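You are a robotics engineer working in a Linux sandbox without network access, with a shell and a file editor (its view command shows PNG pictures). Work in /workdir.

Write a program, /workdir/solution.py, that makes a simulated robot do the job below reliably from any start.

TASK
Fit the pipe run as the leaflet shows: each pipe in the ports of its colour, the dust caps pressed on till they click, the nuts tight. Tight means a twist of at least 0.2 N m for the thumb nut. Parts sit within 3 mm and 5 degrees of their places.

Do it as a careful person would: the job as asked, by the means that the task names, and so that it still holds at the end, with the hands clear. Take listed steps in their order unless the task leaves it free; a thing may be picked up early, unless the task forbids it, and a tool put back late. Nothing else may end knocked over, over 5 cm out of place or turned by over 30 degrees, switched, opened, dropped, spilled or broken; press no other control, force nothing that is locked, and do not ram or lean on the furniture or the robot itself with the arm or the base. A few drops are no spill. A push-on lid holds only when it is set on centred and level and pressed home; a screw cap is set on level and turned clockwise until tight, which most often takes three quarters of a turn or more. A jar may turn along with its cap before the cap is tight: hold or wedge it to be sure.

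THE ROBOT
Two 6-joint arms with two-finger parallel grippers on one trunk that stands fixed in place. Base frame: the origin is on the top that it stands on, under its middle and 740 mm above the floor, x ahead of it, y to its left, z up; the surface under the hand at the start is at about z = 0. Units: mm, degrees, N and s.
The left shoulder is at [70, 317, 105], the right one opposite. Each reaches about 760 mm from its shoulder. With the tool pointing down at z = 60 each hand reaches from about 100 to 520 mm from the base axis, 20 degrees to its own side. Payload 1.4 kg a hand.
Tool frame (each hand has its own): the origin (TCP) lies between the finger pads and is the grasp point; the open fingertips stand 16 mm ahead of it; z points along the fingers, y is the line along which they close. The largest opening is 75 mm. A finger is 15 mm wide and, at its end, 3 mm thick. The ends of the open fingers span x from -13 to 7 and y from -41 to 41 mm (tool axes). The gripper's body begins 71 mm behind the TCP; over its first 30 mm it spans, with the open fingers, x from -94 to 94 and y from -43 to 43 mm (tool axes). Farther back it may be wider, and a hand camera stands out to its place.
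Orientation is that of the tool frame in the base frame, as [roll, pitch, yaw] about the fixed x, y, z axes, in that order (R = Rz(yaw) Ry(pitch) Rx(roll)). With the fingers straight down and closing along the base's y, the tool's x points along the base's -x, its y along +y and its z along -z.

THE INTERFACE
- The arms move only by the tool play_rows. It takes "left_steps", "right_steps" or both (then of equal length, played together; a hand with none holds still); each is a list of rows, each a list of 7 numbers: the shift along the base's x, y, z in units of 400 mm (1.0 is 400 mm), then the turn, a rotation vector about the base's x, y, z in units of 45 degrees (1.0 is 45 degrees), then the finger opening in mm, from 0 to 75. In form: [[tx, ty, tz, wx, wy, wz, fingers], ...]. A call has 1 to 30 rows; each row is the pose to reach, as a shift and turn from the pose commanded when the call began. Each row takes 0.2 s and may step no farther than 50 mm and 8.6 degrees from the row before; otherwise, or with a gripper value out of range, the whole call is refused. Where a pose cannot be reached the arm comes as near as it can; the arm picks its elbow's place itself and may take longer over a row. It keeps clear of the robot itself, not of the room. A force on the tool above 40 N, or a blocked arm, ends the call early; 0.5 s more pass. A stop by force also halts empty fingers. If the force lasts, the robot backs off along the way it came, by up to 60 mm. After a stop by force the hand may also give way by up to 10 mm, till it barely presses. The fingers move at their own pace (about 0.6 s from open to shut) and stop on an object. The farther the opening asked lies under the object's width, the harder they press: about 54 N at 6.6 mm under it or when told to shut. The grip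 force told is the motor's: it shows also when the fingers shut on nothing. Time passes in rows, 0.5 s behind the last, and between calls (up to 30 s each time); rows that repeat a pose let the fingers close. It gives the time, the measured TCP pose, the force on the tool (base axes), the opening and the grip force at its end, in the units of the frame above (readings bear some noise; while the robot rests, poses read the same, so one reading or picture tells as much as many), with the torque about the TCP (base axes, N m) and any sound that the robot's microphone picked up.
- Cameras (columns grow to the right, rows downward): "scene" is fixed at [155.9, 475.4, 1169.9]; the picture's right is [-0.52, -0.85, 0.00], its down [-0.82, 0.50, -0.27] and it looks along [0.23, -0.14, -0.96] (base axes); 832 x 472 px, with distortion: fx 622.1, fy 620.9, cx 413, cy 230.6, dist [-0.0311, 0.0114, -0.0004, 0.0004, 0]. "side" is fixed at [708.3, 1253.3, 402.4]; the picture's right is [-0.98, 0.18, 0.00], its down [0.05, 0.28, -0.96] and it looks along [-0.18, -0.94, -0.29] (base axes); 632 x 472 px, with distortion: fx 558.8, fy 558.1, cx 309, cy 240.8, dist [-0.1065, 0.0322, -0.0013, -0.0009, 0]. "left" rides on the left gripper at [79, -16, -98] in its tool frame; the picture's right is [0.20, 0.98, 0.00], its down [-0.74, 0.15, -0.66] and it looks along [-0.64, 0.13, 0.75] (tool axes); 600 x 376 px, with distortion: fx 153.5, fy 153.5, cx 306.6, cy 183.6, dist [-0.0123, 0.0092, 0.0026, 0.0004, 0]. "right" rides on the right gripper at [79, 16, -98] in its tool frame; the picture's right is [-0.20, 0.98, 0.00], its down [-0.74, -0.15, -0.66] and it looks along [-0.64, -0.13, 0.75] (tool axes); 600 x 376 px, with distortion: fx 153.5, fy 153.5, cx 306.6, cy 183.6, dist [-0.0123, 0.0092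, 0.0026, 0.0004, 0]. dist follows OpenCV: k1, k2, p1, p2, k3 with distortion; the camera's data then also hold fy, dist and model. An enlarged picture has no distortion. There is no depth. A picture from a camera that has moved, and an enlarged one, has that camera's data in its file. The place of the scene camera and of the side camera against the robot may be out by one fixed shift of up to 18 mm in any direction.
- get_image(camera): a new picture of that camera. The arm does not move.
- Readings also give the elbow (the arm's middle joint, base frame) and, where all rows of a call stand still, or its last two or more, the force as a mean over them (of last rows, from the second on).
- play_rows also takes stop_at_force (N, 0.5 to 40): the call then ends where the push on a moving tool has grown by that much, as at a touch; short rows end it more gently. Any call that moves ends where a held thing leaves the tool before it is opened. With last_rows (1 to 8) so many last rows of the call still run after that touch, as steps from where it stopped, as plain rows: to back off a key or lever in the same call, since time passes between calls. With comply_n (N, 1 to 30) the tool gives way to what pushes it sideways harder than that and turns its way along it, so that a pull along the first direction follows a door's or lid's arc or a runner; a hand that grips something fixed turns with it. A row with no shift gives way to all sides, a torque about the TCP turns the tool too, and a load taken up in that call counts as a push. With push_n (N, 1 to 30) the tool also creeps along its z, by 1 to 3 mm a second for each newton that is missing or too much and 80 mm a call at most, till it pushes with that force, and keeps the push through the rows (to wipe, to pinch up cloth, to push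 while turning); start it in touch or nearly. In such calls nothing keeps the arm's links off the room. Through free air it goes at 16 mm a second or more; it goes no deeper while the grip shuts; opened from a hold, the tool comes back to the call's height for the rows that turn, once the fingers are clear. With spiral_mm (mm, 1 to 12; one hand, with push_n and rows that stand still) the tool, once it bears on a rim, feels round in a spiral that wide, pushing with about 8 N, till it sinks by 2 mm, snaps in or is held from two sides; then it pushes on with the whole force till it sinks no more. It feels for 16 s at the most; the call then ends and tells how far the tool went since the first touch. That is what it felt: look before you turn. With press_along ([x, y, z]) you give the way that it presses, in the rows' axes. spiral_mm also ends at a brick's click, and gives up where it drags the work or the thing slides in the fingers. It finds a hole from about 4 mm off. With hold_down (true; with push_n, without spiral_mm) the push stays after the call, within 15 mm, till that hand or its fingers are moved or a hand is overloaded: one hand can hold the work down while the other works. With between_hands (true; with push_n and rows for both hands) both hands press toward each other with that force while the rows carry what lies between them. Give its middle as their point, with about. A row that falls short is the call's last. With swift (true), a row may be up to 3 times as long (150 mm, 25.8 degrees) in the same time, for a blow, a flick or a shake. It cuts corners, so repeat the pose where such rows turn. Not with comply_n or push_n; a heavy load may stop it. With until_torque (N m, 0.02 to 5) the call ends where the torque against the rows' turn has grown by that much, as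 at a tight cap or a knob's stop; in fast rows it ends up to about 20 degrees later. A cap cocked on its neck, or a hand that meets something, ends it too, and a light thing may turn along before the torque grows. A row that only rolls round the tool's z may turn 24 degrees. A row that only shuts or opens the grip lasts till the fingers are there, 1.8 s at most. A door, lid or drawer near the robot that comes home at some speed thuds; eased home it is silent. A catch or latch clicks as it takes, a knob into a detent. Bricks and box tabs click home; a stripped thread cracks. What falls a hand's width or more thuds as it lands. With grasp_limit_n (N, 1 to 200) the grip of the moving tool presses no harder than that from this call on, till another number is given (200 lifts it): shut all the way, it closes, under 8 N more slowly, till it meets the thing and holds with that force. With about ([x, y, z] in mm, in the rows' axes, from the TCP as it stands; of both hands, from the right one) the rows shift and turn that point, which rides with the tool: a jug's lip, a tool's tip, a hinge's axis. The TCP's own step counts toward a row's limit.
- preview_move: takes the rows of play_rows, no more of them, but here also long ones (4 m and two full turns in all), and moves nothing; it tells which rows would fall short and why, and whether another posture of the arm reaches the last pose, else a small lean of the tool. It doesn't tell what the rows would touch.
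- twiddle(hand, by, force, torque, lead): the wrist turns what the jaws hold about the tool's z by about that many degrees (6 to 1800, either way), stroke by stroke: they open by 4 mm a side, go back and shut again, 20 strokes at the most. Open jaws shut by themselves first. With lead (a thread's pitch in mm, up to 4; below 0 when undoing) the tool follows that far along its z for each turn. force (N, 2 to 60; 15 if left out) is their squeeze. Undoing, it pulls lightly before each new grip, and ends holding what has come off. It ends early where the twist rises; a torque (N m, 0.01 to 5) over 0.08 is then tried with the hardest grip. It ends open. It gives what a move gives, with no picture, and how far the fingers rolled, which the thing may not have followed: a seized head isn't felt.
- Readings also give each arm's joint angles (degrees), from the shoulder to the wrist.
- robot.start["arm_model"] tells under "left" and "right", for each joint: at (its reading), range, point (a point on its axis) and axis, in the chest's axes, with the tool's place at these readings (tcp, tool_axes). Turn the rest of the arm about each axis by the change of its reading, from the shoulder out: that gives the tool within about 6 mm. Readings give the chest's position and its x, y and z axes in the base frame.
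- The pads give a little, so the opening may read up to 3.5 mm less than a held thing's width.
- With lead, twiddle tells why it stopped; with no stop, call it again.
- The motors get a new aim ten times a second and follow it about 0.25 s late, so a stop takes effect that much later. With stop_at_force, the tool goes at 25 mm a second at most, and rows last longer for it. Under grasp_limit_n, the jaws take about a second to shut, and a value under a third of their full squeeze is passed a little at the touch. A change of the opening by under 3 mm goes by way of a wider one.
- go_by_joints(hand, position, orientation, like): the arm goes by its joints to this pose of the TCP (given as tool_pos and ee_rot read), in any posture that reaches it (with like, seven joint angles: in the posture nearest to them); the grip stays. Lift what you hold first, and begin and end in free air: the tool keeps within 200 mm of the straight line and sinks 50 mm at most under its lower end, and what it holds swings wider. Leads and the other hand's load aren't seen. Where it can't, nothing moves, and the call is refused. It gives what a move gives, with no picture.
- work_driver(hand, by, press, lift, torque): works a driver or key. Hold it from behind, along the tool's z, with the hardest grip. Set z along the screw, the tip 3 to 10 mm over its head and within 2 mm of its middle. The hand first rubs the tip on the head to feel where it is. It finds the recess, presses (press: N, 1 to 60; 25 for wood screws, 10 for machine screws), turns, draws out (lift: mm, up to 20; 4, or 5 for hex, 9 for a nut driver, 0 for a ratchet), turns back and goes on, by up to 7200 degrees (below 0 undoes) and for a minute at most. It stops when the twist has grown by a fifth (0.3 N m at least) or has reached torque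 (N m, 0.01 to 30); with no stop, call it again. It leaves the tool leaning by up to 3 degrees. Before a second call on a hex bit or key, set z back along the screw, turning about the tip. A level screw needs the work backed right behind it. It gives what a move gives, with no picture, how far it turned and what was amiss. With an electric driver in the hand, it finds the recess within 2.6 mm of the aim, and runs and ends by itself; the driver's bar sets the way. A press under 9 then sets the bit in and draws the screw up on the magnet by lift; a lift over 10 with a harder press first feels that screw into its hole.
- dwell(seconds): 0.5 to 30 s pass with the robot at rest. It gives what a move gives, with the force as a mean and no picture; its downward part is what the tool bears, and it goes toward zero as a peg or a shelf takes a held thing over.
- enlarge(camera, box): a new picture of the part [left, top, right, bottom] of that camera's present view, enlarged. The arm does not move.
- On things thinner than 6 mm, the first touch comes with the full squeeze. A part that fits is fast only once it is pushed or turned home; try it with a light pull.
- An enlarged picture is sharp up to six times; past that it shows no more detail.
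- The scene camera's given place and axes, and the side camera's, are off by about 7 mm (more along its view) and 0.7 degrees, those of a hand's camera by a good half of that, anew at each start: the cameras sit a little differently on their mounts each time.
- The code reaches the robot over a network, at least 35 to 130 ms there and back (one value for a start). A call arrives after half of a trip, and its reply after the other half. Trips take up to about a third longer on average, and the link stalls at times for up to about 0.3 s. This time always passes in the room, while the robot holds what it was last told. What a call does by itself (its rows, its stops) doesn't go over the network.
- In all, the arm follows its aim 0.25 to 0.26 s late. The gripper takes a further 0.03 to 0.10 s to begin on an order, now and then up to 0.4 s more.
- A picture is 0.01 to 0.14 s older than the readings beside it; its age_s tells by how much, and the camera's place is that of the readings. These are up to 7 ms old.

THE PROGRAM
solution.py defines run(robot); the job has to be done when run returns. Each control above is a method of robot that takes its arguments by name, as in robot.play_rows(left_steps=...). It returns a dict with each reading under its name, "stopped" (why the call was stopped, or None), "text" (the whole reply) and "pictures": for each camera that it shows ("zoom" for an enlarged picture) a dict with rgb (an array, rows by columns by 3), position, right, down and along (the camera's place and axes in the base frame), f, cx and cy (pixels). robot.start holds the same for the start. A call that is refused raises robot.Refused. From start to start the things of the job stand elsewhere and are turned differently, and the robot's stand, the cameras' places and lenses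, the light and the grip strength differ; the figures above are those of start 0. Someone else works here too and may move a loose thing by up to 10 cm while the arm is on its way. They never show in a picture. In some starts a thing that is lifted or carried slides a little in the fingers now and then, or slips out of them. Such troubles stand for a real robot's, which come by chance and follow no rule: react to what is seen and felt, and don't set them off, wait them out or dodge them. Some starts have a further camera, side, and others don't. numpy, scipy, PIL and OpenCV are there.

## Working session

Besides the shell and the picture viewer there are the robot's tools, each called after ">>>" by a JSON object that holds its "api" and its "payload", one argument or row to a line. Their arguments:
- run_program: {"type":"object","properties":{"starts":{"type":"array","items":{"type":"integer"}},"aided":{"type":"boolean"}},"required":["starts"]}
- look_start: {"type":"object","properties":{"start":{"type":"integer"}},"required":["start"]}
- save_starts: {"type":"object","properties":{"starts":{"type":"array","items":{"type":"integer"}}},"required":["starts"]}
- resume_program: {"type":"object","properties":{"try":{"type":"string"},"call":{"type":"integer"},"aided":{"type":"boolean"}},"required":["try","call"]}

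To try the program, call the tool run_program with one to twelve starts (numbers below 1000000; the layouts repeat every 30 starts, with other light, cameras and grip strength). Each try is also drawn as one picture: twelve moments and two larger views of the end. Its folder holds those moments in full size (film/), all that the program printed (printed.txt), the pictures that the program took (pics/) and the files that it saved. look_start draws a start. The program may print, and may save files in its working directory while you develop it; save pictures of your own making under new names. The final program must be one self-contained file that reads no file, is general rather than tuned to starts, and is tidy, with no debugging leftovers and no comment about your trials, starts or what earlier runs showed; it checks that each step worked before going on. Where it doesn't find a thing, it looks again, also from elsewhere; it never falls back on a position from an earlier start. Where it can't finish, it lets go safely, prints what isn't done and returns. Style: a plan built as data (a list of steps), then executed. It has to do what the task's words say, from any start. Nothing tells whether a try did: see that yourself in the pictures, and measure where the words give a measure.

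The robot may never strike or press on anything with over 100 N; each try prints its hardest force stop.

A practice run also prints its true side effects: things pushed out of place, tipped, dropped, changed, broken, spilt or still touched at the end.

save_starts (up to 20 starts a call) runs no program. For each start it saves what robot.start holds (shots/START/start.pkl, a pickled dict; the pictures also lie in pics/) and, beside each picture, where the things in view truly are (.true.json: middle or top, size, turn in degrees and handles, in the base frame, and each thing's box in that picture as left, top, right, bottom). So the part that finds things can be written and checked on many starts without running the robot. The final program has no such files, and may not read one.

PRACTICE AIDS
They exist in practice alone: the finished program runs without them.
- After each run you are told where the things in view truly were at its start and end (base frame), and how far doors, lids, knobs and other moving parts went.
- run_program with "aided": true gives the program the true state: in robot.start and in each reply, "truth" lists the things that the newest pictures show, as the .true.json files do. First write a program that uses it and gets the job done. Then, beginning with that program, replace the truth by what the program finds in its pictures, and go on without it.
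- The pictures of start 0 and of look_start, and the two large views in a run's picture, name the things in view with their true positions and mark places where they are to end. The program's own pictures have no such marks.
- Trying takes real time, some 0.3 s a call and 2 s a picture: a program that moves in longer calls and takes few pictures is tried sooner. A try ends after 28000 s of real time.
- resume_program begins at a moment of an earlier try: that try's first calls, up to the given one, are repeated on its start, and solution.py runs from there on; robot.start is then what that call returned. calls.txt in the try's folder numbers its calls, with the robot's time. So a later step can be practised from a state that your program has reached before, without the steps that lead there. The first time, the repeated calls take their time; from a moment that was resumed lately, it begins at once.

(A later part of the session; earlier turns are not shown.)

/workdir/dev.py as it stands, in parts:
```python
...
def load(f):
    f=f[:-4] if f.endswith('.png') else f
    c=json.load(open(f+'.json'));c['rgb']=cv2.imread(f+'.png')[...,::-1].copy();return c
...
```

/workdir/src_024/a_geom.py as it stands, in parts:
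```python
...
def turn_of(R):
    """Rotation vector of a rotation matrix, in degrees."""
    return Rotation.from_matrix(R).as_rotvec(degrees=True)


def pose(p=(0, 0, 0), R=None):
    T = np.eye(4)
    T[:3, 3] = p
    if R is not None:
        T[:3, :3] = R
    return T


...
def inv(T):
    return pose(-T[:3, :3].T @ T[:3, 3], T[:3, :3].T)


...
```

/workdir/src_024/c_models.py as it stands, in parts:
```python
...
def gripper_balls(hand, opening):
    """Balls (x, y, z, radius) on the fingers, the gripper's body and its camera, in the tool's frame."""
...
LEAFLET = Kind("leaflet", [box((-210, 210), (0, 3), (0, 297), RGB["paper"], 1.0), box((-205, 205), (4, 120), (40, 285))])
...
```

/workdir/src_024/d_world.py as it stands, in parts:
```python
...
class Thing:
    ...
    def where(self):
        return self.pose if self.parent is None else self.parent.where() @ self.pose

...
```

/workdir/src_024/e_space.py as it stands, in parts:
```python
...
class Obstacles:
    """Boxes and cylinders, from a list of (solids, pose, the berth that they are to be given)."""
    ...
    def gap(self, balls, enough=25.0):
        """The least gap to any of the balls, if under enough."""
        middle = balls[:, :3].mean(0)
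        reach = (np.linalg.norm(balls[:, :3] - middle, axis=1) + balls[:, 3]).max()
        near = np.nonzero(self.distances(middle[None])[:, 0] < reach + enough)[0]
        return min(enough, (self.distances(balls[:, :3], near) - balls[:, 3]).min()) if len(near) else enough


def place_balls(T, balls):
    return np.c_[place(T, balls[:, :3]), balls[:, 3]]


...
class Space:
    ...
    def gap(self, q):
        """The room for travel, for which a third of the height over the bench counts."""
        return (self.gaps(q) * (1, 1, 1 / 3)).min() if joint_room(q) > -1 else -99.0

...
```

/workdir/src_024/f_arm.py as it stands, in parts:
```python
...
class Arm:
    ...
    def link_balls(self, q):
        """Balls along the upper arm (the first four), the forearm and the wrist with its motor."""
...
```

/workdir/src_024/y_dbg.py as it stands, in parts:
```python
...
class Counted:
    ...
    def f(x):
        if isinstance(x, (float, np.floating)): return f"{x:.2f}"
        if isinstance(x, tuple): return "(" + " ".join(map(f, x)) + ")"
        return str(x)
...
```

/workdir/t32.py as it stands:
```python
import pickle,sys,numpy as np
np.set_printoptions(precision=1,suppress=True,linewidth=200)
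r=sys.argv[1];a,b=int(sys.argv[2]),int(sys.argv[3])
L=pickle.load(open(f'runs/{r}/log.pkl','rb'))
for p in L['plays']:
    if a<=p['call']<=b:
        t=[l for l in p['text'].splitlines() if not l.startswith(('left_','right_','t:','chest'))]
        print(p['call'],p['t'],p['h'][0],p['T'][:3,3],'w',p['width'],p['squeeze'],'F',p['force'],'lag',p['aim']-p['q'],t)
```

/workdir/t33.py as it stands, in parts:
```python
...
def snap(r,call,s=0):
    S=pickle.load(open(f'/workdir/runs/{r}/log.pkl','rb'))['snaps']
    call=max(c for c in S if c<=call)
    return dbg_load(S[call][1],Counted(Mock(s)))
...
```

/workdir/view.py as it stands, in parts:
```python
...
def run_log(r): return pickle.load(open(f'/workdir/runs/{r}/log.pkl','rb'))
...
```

View /workdir/v/a.png

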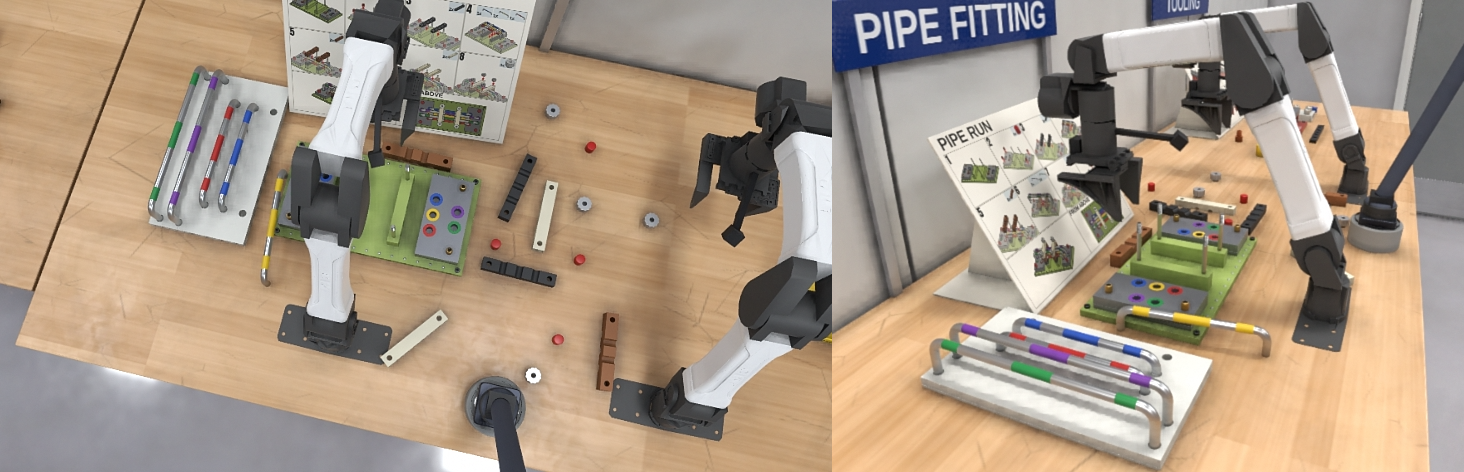

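```bash
cd /workdir && ls runs/024_start91/film | head -20; ls runs/024_start91/pics | grep scene | head; python3 - <<'E'
import cv2,glob,numpy as np
fs=sorted(glob.glob('/workdir/runs/024_start91/film/*'))
ims=[cv2.imread(f) for f in (fs[0],fs[-1])]
ims=[cv2.resize(i,(760,int(760*i.shape[0]/i.shape[1]))) for i in ims]
h=max(i.shape[0] for i in ims)
cv2.imwrite('/workdir/v/a.png',np.hstack([np.pad(i,((0,h-i.shape[0]),(0,0),(0,0))) for i in ims]))
E
sed -n 296,311p src/c_models.py
```

```text
00_0s.png
01_84s.png
02_200s.png
03_313s.png
04_587s.png
05_899s.png
06_1169s.png
07_1602s.png
08_2152s.png
09_2568s.png
10_2923s.png
11_3168s.png
000_scene.json
000_scene.png
1341_scene.json
1341_scene.png
1661_scene.json
1661_scene.png
1700_scene.json
1700_scene.png
1731_scene.json
1731_scene.png


KINDS = {"cap": cap_kind(), "nut": nut_kind(), **{c: block_kind(c) for c in BLOCK_HEIGHT}, **{c: pipe_kind(c) for c in PORTS}}
FIXTURE = Kind("base plate", base_solids(), RGB["plate"],
               np.vstack([lattice((-70, -20, 0, 20, 70), (-75, -40, 0, 40, 75)), lattice((-165, -130, 130, 165), (-87, 87))]),
               np.vstack([lattice((-135, 135), (-45, 0, 45)), lattice((-140, -50, 50, 140), (-122, 122)), lattice((-205, 205), (-50, 50))]),
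               PLATE_TOP + 4, 5.0)

# The workplace as it is laid out around the base plate, whose y points to the leaflet and the wall behind it.
TRAY = Kind("tray", [box((-92.5, 92.5), (-162, 162), (0, 16), RGB["tray"], lambda p: 1.0 * (p[:, 2] > 0.1))])
LEAFLET = Kind("leaflet", [box((-210, 210), (0, 3), (0, 297), RGB["paper"], 1.0), box((-205, 205), (4, 120), (40, 285))])
ROOM = Kind("room", [box((-1500, 1500), (392, 500), (0, 1200)), box((-1500, 1500), (365, 400), (380, 1200)),
                     box((740, 1400), (-110, 400), (0, 70)), box((870, 1400), (175, 400), (0, 280)),
                     box((-1400, -700), (-290, 400), (0, 110))])
TRAY_PLACE, LEAFLET_PLACE = pose((-315, 35, 0)), pose((0, 182, 5), turn((-30.5, 0, 0)))
BENCH_AREA = lattice(np.arange(-580, 721, 20), np.arange(-320, 371, 20))
```

View /workdir/v/a.png

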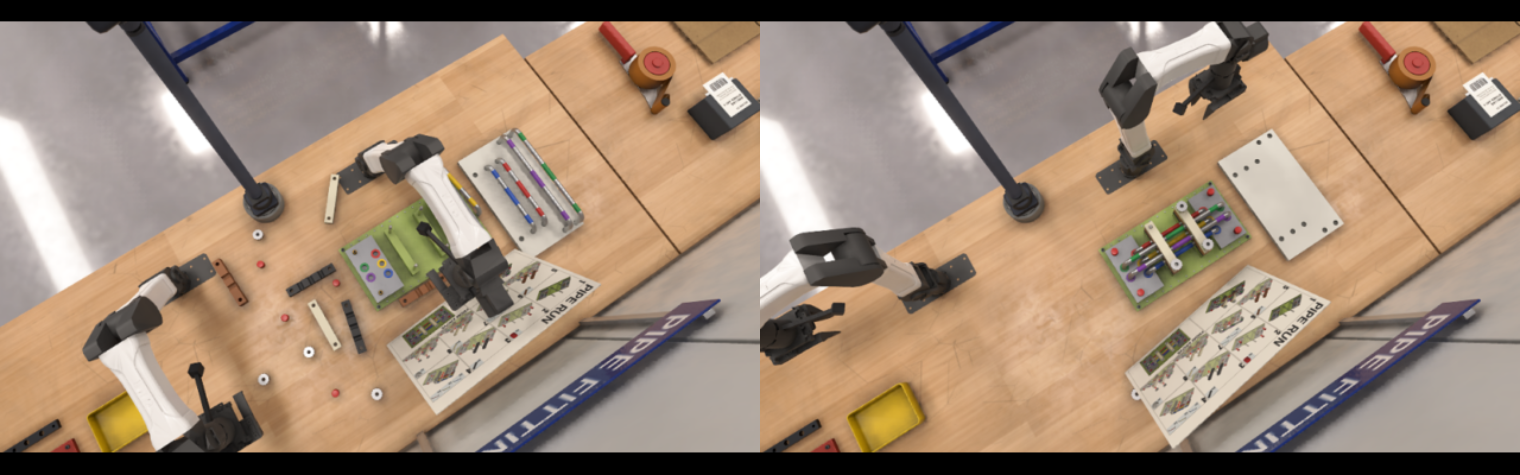

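```bash
cd /workdir && python3 t32.py 024_start91 1268 1276 | cut -c1-150; python3 - <<'E'
import cv2,glob,numpy as np
def row(r,idx,crop):
    fs=sorted(glob.glob(f'/workdir/runs/{r}/film/*'));print([f.split('/')[-1] for f in fs])
    out=[]
    for i in idx:
        im=cv2.imread(fs[i]);h,w=im.shape[:2]
        im=im[int(crop[1]*h):int(crop[3]*h),int(crop[0]*w):int(crop[2]*w)];out.append(cv2.resize(im,(380,300)))
    return np.hstack(out)
cv2.imwrite('/workdir/v/a.png',np.vstack([row('024_start91',(0,1,2,3),(.35,.3,.9,1)),row('024_start91',(4,6,7,8),(.35,.3,.9,1)),row('020_start61',(0,6,8,11),(0,0,1,1))]))
E
```

```text
1269 2142.3 l [244.3 320.4 150. ] w 39.7 0.1 F [-3.3  0.3 -4.4] lag [-0.3  0.2 -0.9  0.6 -0.2  0.3] ["left joints allow a turn about the tool's z of: 
1270 2149.0 l [524.7   2.6  92.1] w 39.7 0.3 F [-13.6   8.7   2.7] lag [-0.4  3.1 -0.8 -3.6  0.3 -0.7] ["left joints allow a turn about the tool's z o
1272 2151.3 l [521.2  -0.9  81.9] w 39.3 0.0 F [-0.6 -1.1 12. ] lag [ 0.4  3.1  1.7 -4.5 -0.4 -0.1] ["left joints allow a turn about the tool's z of: 
1275 2153.4 l [517.9  -4.5  82.2] w 45.4 0.1 F [ 2.8 -2.1  0.6] lag [ 0.6  3.4  1.5 -4.5  0.3 -0.1] ["left joints allow a turn about the tool's z of: 
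1276 2154.9 l [504.7   1.2 108.5] w 45.4 0.0 F [ 6.9 -4.2  2.8] lag [-0.6 -0.9  0.3  1.3  0.8  0.6] ["left joints allow a turn about the tool's z of: 
['00_0s.png', '01_84s.png', '02_200s.png', '03_313s.png', '04_587s.png', '05_899s.png', '06_1169s.png', '07_1602s.png', '08_2152s.png', '09_2568s.png', '10_2923s.png', '11_3168s.png']
['00_0s.png', '01_84s.png', '02_200s.png', '03_313s.png', '04_587s.png', '05_899s.png', '06_1169s.png', '07_1602s.png', '08_2152s.png', '09_2568s.png', '10_2923s.png', '11_3168s.png']
['00_0s.png', '01_58s.png', '02_139s.png', '03_221s.png', '04_346s.png', '05_665s.png', '06_825s.png', '07_1095s.png', '08_1355s.png', '09_1626s.png', '10_2224s.png', '11_2371s.png']
```

View /workdir/v/a.png

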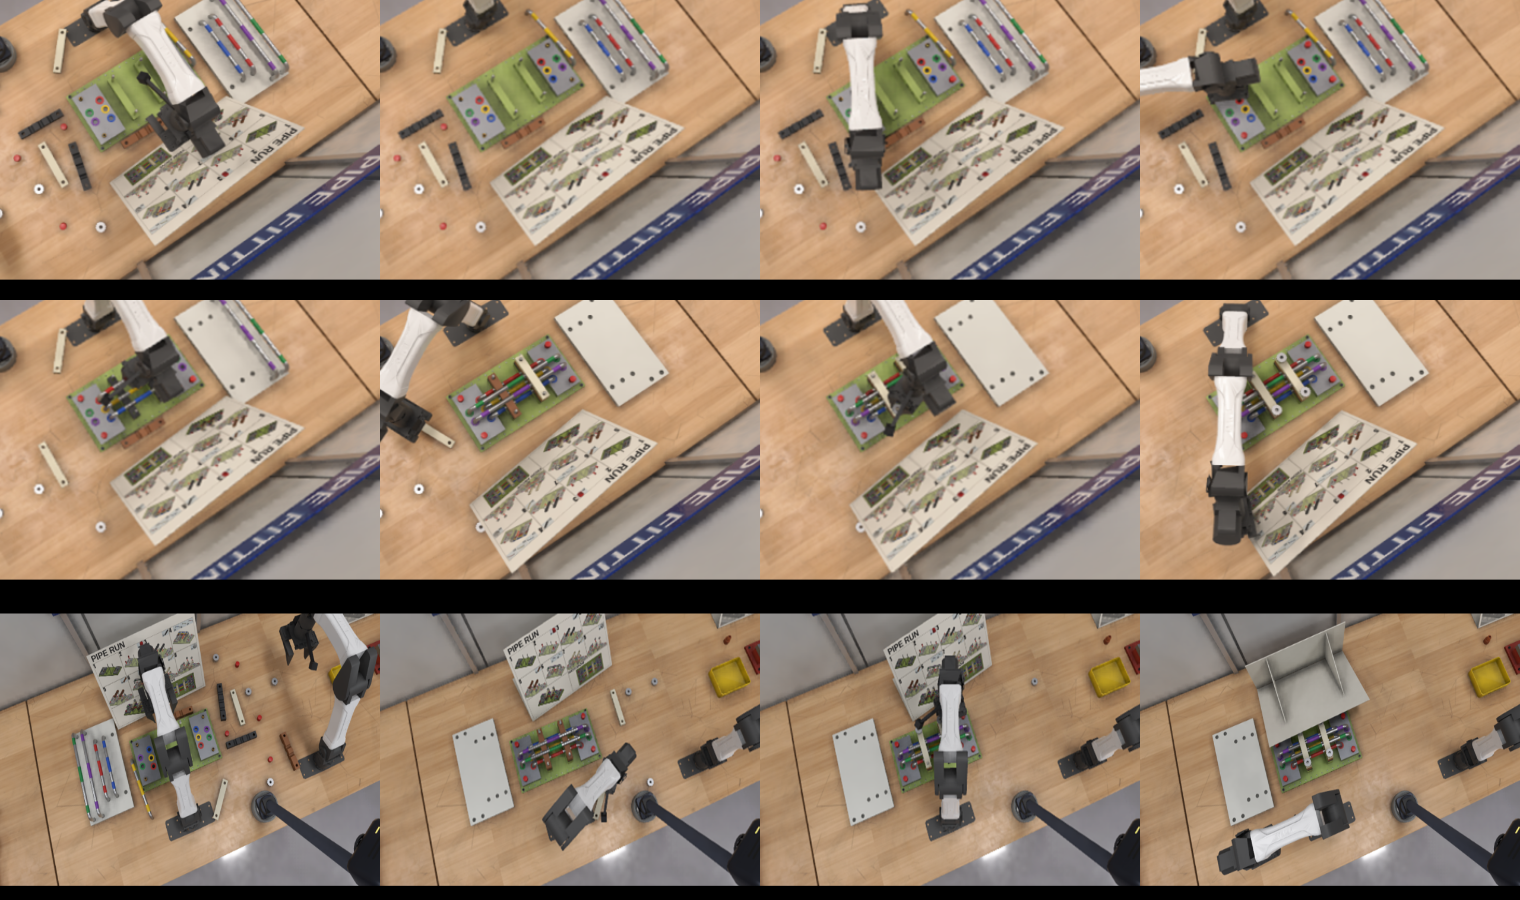

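```bash
cd /workdir && cat > lf.py <<'E'
# python3 lf.py RUN...: first frame (red channel) against last frame (green+blue) of each try -> v/a.png
import cv2,glob,sys,numpy as np
ims=[]
for r in sys.argv[1:]:
    for d in sorted(glob.glob(f'/workdir/runs/{r}_start*'),key=lambda d:int(d.split('start')[1])):
        fs=sorted(glob.glob(d+'/film/*'));a,b=(cv2.imread(f)[...,0] for f in (fs[0],fs[-1]))
        im=np.dstack([b,b,a]);h=im.shape[0];im=cv2.resize(im[int(.05*h):int(.95*h)],(390,222),interpolation=cv2.INTER_AREA)
        cv2.putText(im,d.split('/')[-1].replace('_start',':'),(3,14),0,.5,(0,255,255),2);ims.append(im)
while len(ims)%4: ims.append(0*ims[0])
cv2.imwrite('/workdir/v/a.png',np.vstack([np.hstack(ims[i:i+4]) for i in range(0,len(ims),4)]))
E
python3 lf.py 020 && cp v/a.png v/b.png && python3 lf.py 023 024
```

```text
(no output)
```

View /workdir/v/a.png

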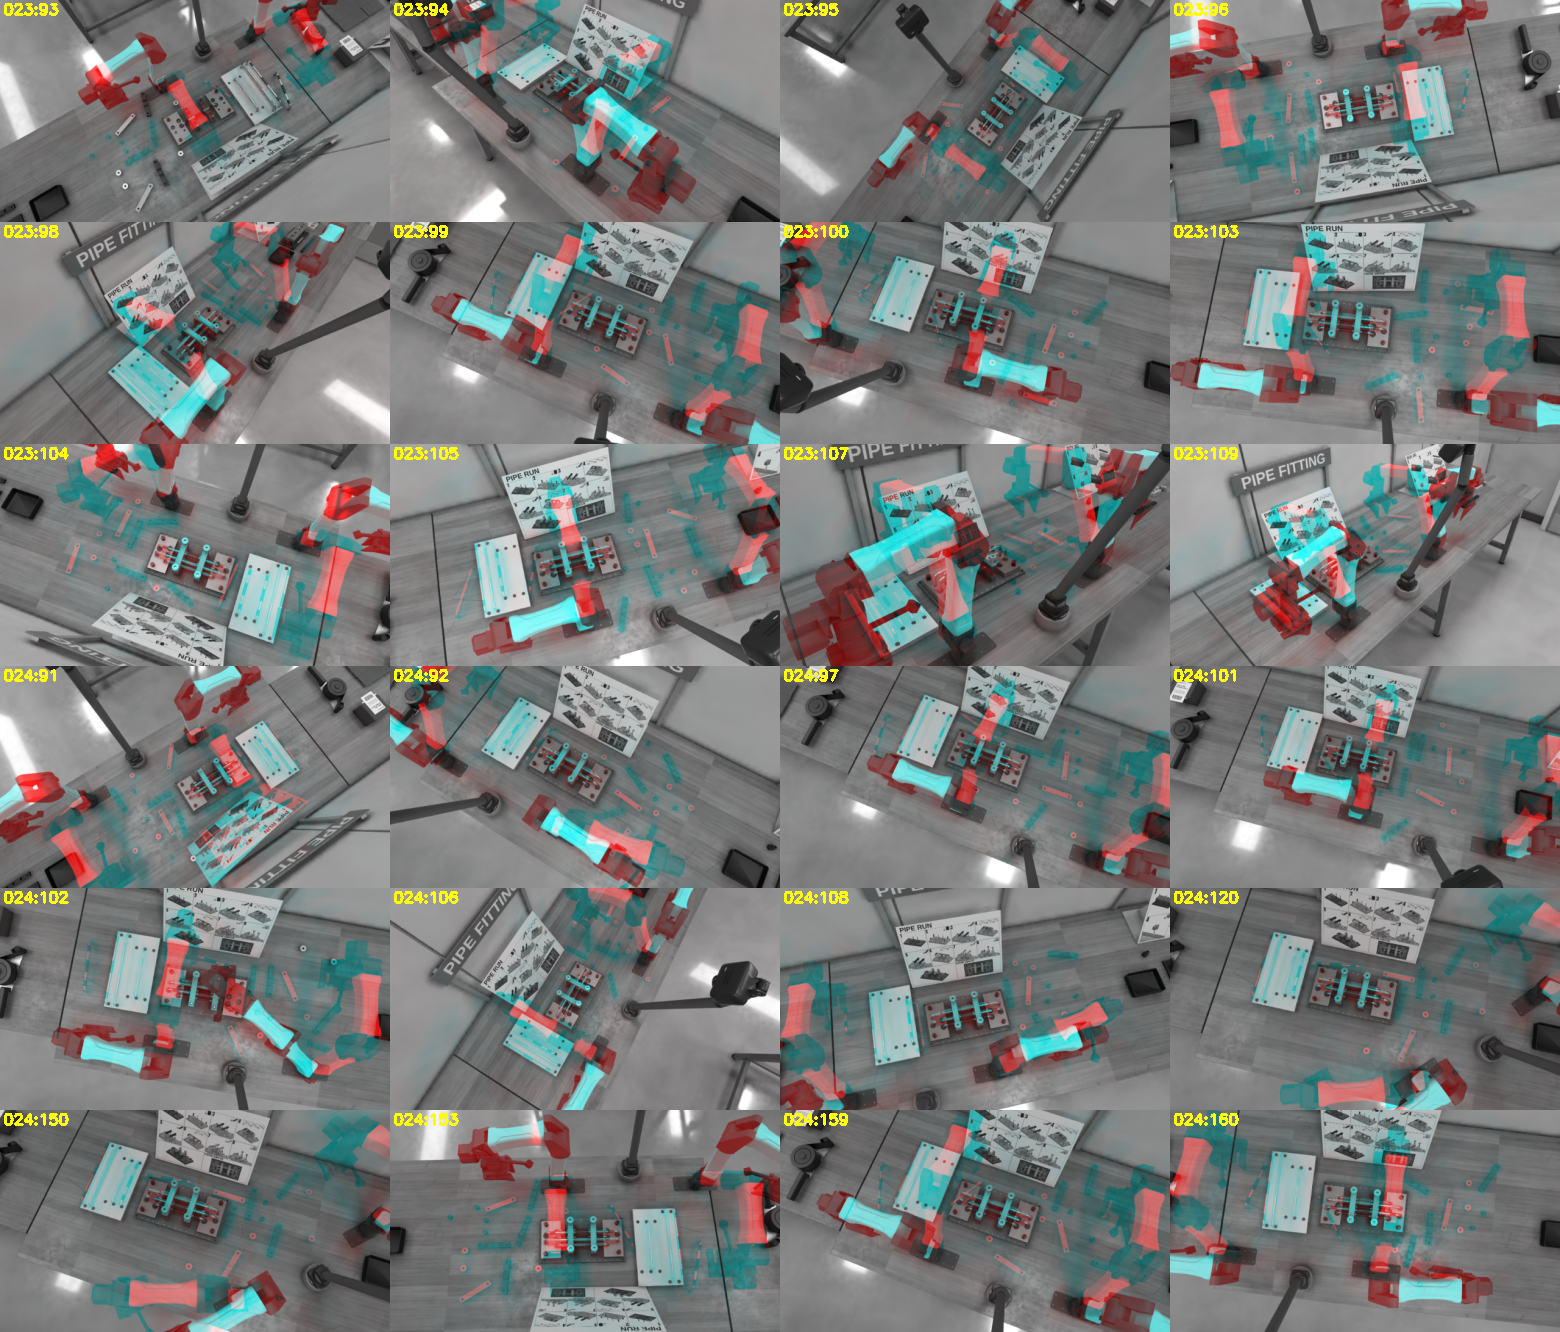

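View /workdir/v/b.png

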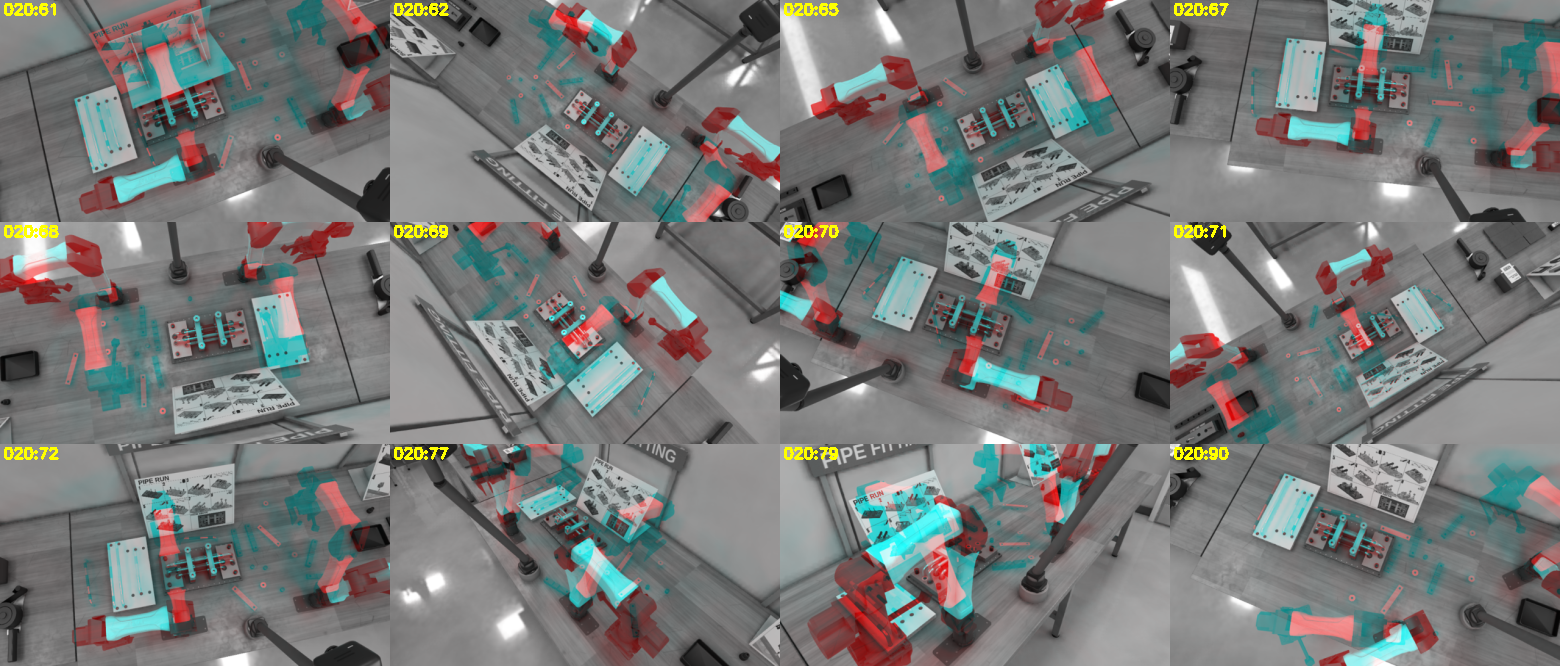

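```bash
cd /workdir && cat > t73.py <<'E'
from t33 import *
from view import run_log
import sys
job=snap('024_start91',500,1)
n=[n for n in run_log('019_start31')['notes'] if 518 in n['pics']][-1]
j31=snap('019_start31',518,1);rel=inv(j31.fixture.where())@n['pose'];print(rel[:3,3],turn_of(rel[:3,:3]),'prior',job.leaflet.pose[:3,3])
prior=job.leaflet.where();true=job.fixture.where()@rel
P=run_log('024_start91')['plays'];A={a.hand:a for a in job.arms}
def gaps(a,q,w,T):
    ob=Obstacles([(LEAFLET.solids,T,0.0)]);return ob.gap(place_balls(a.where(q),gripper_balls(a.hand,w)),99.),ob.gap(a.link_balls(q)[2:],99.)
for p in P:
    if p['t']>1200: break
    a=A[p['h']];g=gaps(a,p['q'],p['width'],true)
    if min(g)<8: print(p['call'],round(p['t']),p['h'][0],p['T'][:3,3].round(),'true %.0f %.0f'%g,'prior %.0f %.0f'%gaps(a,p['q'],p['width'],prior),'F',p['force'])
E
python3 t73.py | cut -c1-130 | head -30; awk '/ carry /' runs/024_start91/log.txt | sed -n 8,18p | cut -c1-150; grep -n "def fit_body" -A75 src/b_vision.py | cut -c1-190
```

```text
[  1.23 156.95   6.27] [-29.73  -1.01   3.44] prior [  0. 182.   5.]
[377 510s] carry blue pipe left 0 [0. 0. 0.] [-21.   0.   7.] from [337. 554.  38.] to [331. 276.  58.] tilt 0.11
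[417 560s] carry red pipe left 0 [8. 0. 0.] [-21.    -0.97   6.93] from [337. 591.  38.] to [271. 276.  58.] tilt 0.11
[456 610s] carry brown block left 1 [0. 0. 0.] [-45.    0.   30.5] from [413. 225.   0.] to [80. 77.  0.] tilt 0.00
[480 654s] carry brown block left 0 [ 0. -4.  0.] [15.37  0.   26.45] from [79. 78.  0.] to [301. 321.  58.] tilt 0.12
[521 702s] carry brown block right 0 [0. 0. 0.] [ 0.  0. 26.] from [ 128. -183.    0.] to [80. 77.  0.] tilt 0.00
[549 749s] carry brown block left 0 [ 0. -4.  0.] [15.37  0.   26.45] from [79. 78.  0.] to [300. 231.  58.] tilt 0.09
[592 810s] carry purple pipe left 0 [ 0. -8.  0.] [-78.97   0.     6.93] from [337. 627.  64.] to [315. 276.  82.] tilt 0.08
[660 889s] carry green pipe left 0 [ 0. -8.  0.] [-78.97   0.     6.93] from [339. 667.  57.] to [285. 276.  82.] tilt 0.09
[716 957s] carry cream block left 0 [ 0. -4.  0.] [-32.63   0.    20.95] from [352. -34.   0.] to [301. 321.  82.] tilt 0.10
[774 1032s] carry cream block left 0 [ 0. -4.  0.] [31.37  0.   20.95] from [ 77. 156.  -0.] to [300. 231.  82.] tilt 0.10
[844 1152s] carry cream block left 0 [  0. -16.   0.] [-2.48  0.   21.81] from [220. -23.   0.] to [300. 231.  82.] tilt 0.11
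340:def fit_body(views, solids, guess, spread, tries=3, spacing=5.0, start=None):
341-    """A body's pose from some views. spread is the guess's covariance, as a nudge in its own frame.
342-
343-    With start, a pose that already lies about right in the pictures, there is no search."""
344-    def visible(T):
345-        edges = [Edges(view, solids, T, spacing) for view in views]
346-        return [e for e in edges if len(e.points) > 3]
347-
348-    def merit(fit):
349-        off = nudge_of(inv(guess) @ fit.pose)
350-        return fit.support * min(1.0, fit.count / 15) - 0.004 * off @ prior @ off
351-
352-    edges, prior = visible(guess if start is None else start), np.linalg.inv(spread)
353-    if not edges:
354-        return Fit(guess, np.zeros((6, 6)), 0.0, 0.0)
355-    if start is not None:
356-        return refine(edges, start, guess, prior, 3.0)
357-    starts, step = coarse_search(edges, guess, np.linalg.cholesky(spread), tries)
358-    fits = []
359-    for first in starts:
360-        fit = refine(edges, guess @ nudge(first), guess, prior, 1.5 * step)
361-        again = visible(fit.pose)
362-        fits.append(refine(again, fit.pose, guess, prior, 2.0) if again else fit)
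363-    return max(fits, key=merit)
364-
365-
366-def fit_details(views, details, body, T):
367-    """How well the views show some details of a body that has this pose, where the rest of it does not hide them."""
368-    views = [View(view.picture, view.camera, view.others + [([s for s in body if s not in details], T)]) for view in views]
369-    return fit_body(views, details, T, spread_of(0.3, 0.3, 0.3, 0.3, 0.3, 0.3), start=T)
370-
371-
372-def spread_of(*sigmas):
373-    return np.diag(np.square(np.asarray(sigmas, float)))
374-
375-
376-def carry_over(T):
377-    """Turns a nudge in the frame T into the same motion as a nudge in the frame that T is given in."""
378-    R, (x, y, z) = T[:3, :3], np.radians(T[:3, 3])
379-    return np.block([[R, np.array([[0, -z, y], [z, 0, -x], [-y, x, 0]]) @ R], [np.zeros((3, 3)), R]])
380-
381-
382-# ---------------------------------------------------------------- finding a coloured shape on the bench
383-
384-def match_pattern(pictures, masks, camera, gain, kind, count):
385-    """Up to count upright poses at which the kind's colour shows within its outline and not around it, best first."""
386-    inner, outer, step = kind.inner, kind.outer, kind.grain
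387-    ticks = np.arange(-720.0, 720.0, step)
388-    x, y = np.meshgrid(ticks + camera[0, 3], ticks + camera[1, 3])
389-    level = place(inv(camera), np.stack([x, y, 0 * x + kind.sight], -1))
390-    plan = np.max([sample(likeness(p.rgb * gain, kind.colour) * mask, p.pixels(level)) for p, mask in zip(pictures, masks)], 0)
391-    seeds = np.argwhere(cv2.dilate(plan, np.ones((5, 5)))[::2, ::2] > 0.5)[:, ::-1] * 2.0
392-    if not len(seeds):
393-        return []
394-    seeds = seeds[::1 + len(seeds) // 8000]
395-    yaws = np.arange(0.0, 180.0, 180.0 if kind.round else 4.0)
396-    plan, scores = cv2.blur(plan, (2, 2)), []
397-    for yaw in yaws:
398-        R = turn((0, 0, yaw))[:2, :2] / step
399-        within, around = (sample(plan, seeds[:, None] + 0.5 + points @ R.T).mean(1) for points in (inner, outer))
400-        scores.append(within - 0.8 * around)
401-    best, score, found = np.argmax(scores, 0), np.max(scores, 0), []
402-    while len(found) < count and score.max() > 0.3:
403-        k = score.argmax()
404-        T = flat_pose(*(seeds[k] * step + ticks[0] + camera[:2, 3]), kind.stand, yaws[best[k]])
405-        found.append(T)
406-        offset = np.abs((seeds - seeds[k]) * step @ T[:2, :2])
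407-        score[(offset < np.abs(outer).max(0)).all(1)] = 0
408-    return found
```

```bash
cd /workdir && python3 - <<'E'
import cv2,glob,numpy as np
def row(r,idx,crop):
    fs=sorted(glob.glob(f'/workdir/runs/{r}/film/*'));out=[];a=cv2.imread(fs[1])[...,0]
    for i in idx:
        b=cv2.imread(fs[i])[...,0];im=np.dstack([b,b,a]);h,w=im.shape[:2]
        im=cv2.resize(im[int(crop[1]*h):int(crop[3]*h),int(crop[0]*w):int(crop[2]*w)],(380,300));cv2.putText(im,r[-2:]+' '+fs[i].split('_')[-1],(3,14),0,.5,(0,255,255),2);out.append(im)
    return np.hstack(out)
cv2.imwrite('/workdir/v/a.png',np.vstack([row('024_start91',(3,4,5,6),(.35,.3,.9,1)),row('020_start61',(4,5,6,7),(.15,0,.7,.7))]))
E
awk '/ carry |TROUBLE/' runs/020_start61/log.txt | sed -n 7,26p | cut -c1-130; python3 - <<'E'
import pickle,numpy as np
for r,lo,hi in(('024_start91',580,1170),('020_start61',340,830)):
    P=pickle.load(open(f'/workdir/runs/{r}/log.pkl','rb'))['plays'];print(P[0].keys())
    for p in P:
        if lo<p['t']<hi and (np.abs(p['aim']-p['q']).max()>3.2 or np.linalg.norm(p['force'])>13): print(r,p['call'],round(p['t']),p['T'][:3,3].round(),p['force'],(p['aim']-p['q']).round(1))
E
```

```text
[303 390s] carry yellow pipe left 0 [-8.  0.  0.] [-21.     0.97   6.93] from [219. 451.  40.] to [300. 276.  58.] tilt 0.11
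[339 431s] carry blue pipe left 0 [0. 0. 0.] [-21.   0.   7.] from [338. 554.  35.] to [330. 276.  58.] tilt 0.11
[395 495s] carry red pipe left 0 [8. 0. 0.] [-21.    -0.97   6.93] from [338. 591.  35.] to [270. 276.  58.] tilt 0.12
[431 538s] carry brown block left 1 [0. 0. 0.] [-45.    0.   30.5] from [412. 224.   0.] to [ 81. 537.   0.] tilt 0.00
[453 579s] carry brown block left 0 [ 0. -4.  0.] [15.37  0.   26.45] from [ 79. 533.   0.] to [300. 321.  58.] tilt 0.11
[492 623s] carry brown block right 0 [0. 0. 0.] [ 0.  0. 26.] from [ 129. -183.   -0.] to [79. 77.  0.] tilt 0.00
[516 664s] carry brown block left 0 [ 0. -4.  0.] [15.37  0.   26.45] from [79. 78.  0.] to [300. 231.  58.] tilt 0.13
[554 716s] carry purple pipe left 0 [ 0. -8.  0.] [-78.97   0.     6.93] from [336. 628.  63.] to [315. 276.  82.] tilt 0.11
[592 762s] carry green pipe left 0 [8. 0. 0.] [-92.    -0.97   6.93] from [337. 668.  63.] to [285. 276.  82.] tilt 0.11
[631 808s] carry cream block left 0 [ 0. -4.  0.] [31.37  0.   20.95] from [ 89. 145.   0.] to [300. 321.  82.] tilt 0.12
[647 833s] TROUBLE Trouble the cream block sits badly in the fingers
[692 919s] carry cream block left 0 [ 0. -8.  0.] [-33.25   0.    21.32] from [ 60. 555.   0.] to [300. 321.  82.] tilt 0.09
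[729 975s] carry cream block left 0 [ 0. -4.  0.] [-32.63   0.    20.95] from [352. -33.   0.] to [299. 231.  82.] tilt 0.09
[780 1034s] carry thumb nut left 0 [  0. -16.   0.] [-2.48  0.   22.31] from [ 388. -100.   -0.] to [356. 321.  98.] tilt 0.08
[879 1277s] carry thumb nut left 0 [ 0. 12.  0.] [ 1.87  0.   21.57] from [ 59. -60.  -0.] to [356. 231.  98.] tilt 0.08
[985 1530s] carry thumb nut left 0 [  0. -32.   0.] [-4.77  0.   22.28] from [562. -12.   0.] to [120. 496.   0.] tilt 0.00
[990 1544s] TROUBLE Lost the thumb nut is not where it was
[1027 1671s] carry thumb nut right 0 [  0. -28.   0.] [-4.23  0.   22.41] from [574. -71.   0.] to [119.  56.   0.] tilt 0.00
[1077 1812s] carry thumb nut left 0 [ 0. -4.  0.] [-0.63  0.   21.45] from [119.  55.   0.] to [244. 321.  98.] tilt 0.05
[1178 2095s] carry thumb nut right 0 [  0. -40.   0.] [-5.79  0.   21.76] from [ 384. -227.    0.] to [243. 231.  98.] tilt 0.03
dict_keys(['call', 'h', 't', 'aim', 'q', 'force', 'moment', 'width', 'squeeze', 'text', 'T'])
024_start91 768 1026 [268. 321.  99.] [ 2.4  1.4 13.8] [ 0.   2.   2.5 -1.1 -1.   0.2]
024_start91 769 1027 [268. 321.  98.] [-0.1 -0.4 19.6] [ 0.   2.9  3.4 -1.4 -1.1  0.3]
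dict_keys(['call', 'h', 't', 'aim', 'q', 'force', 'moment', 'width', 'squeeze', 'text', 'T'])
020_start61 389 490 [331. 297.  66.] [ 1.9  0.9 14.2] [ 0.   2.7  2.6  0.  -3.4  0.1]
020_start61 390 491 [331. 297.  66.] [ 0.8  0.  20.1] [ 0.   3.9  3.6 -0.1 -4.8  0.1]
```

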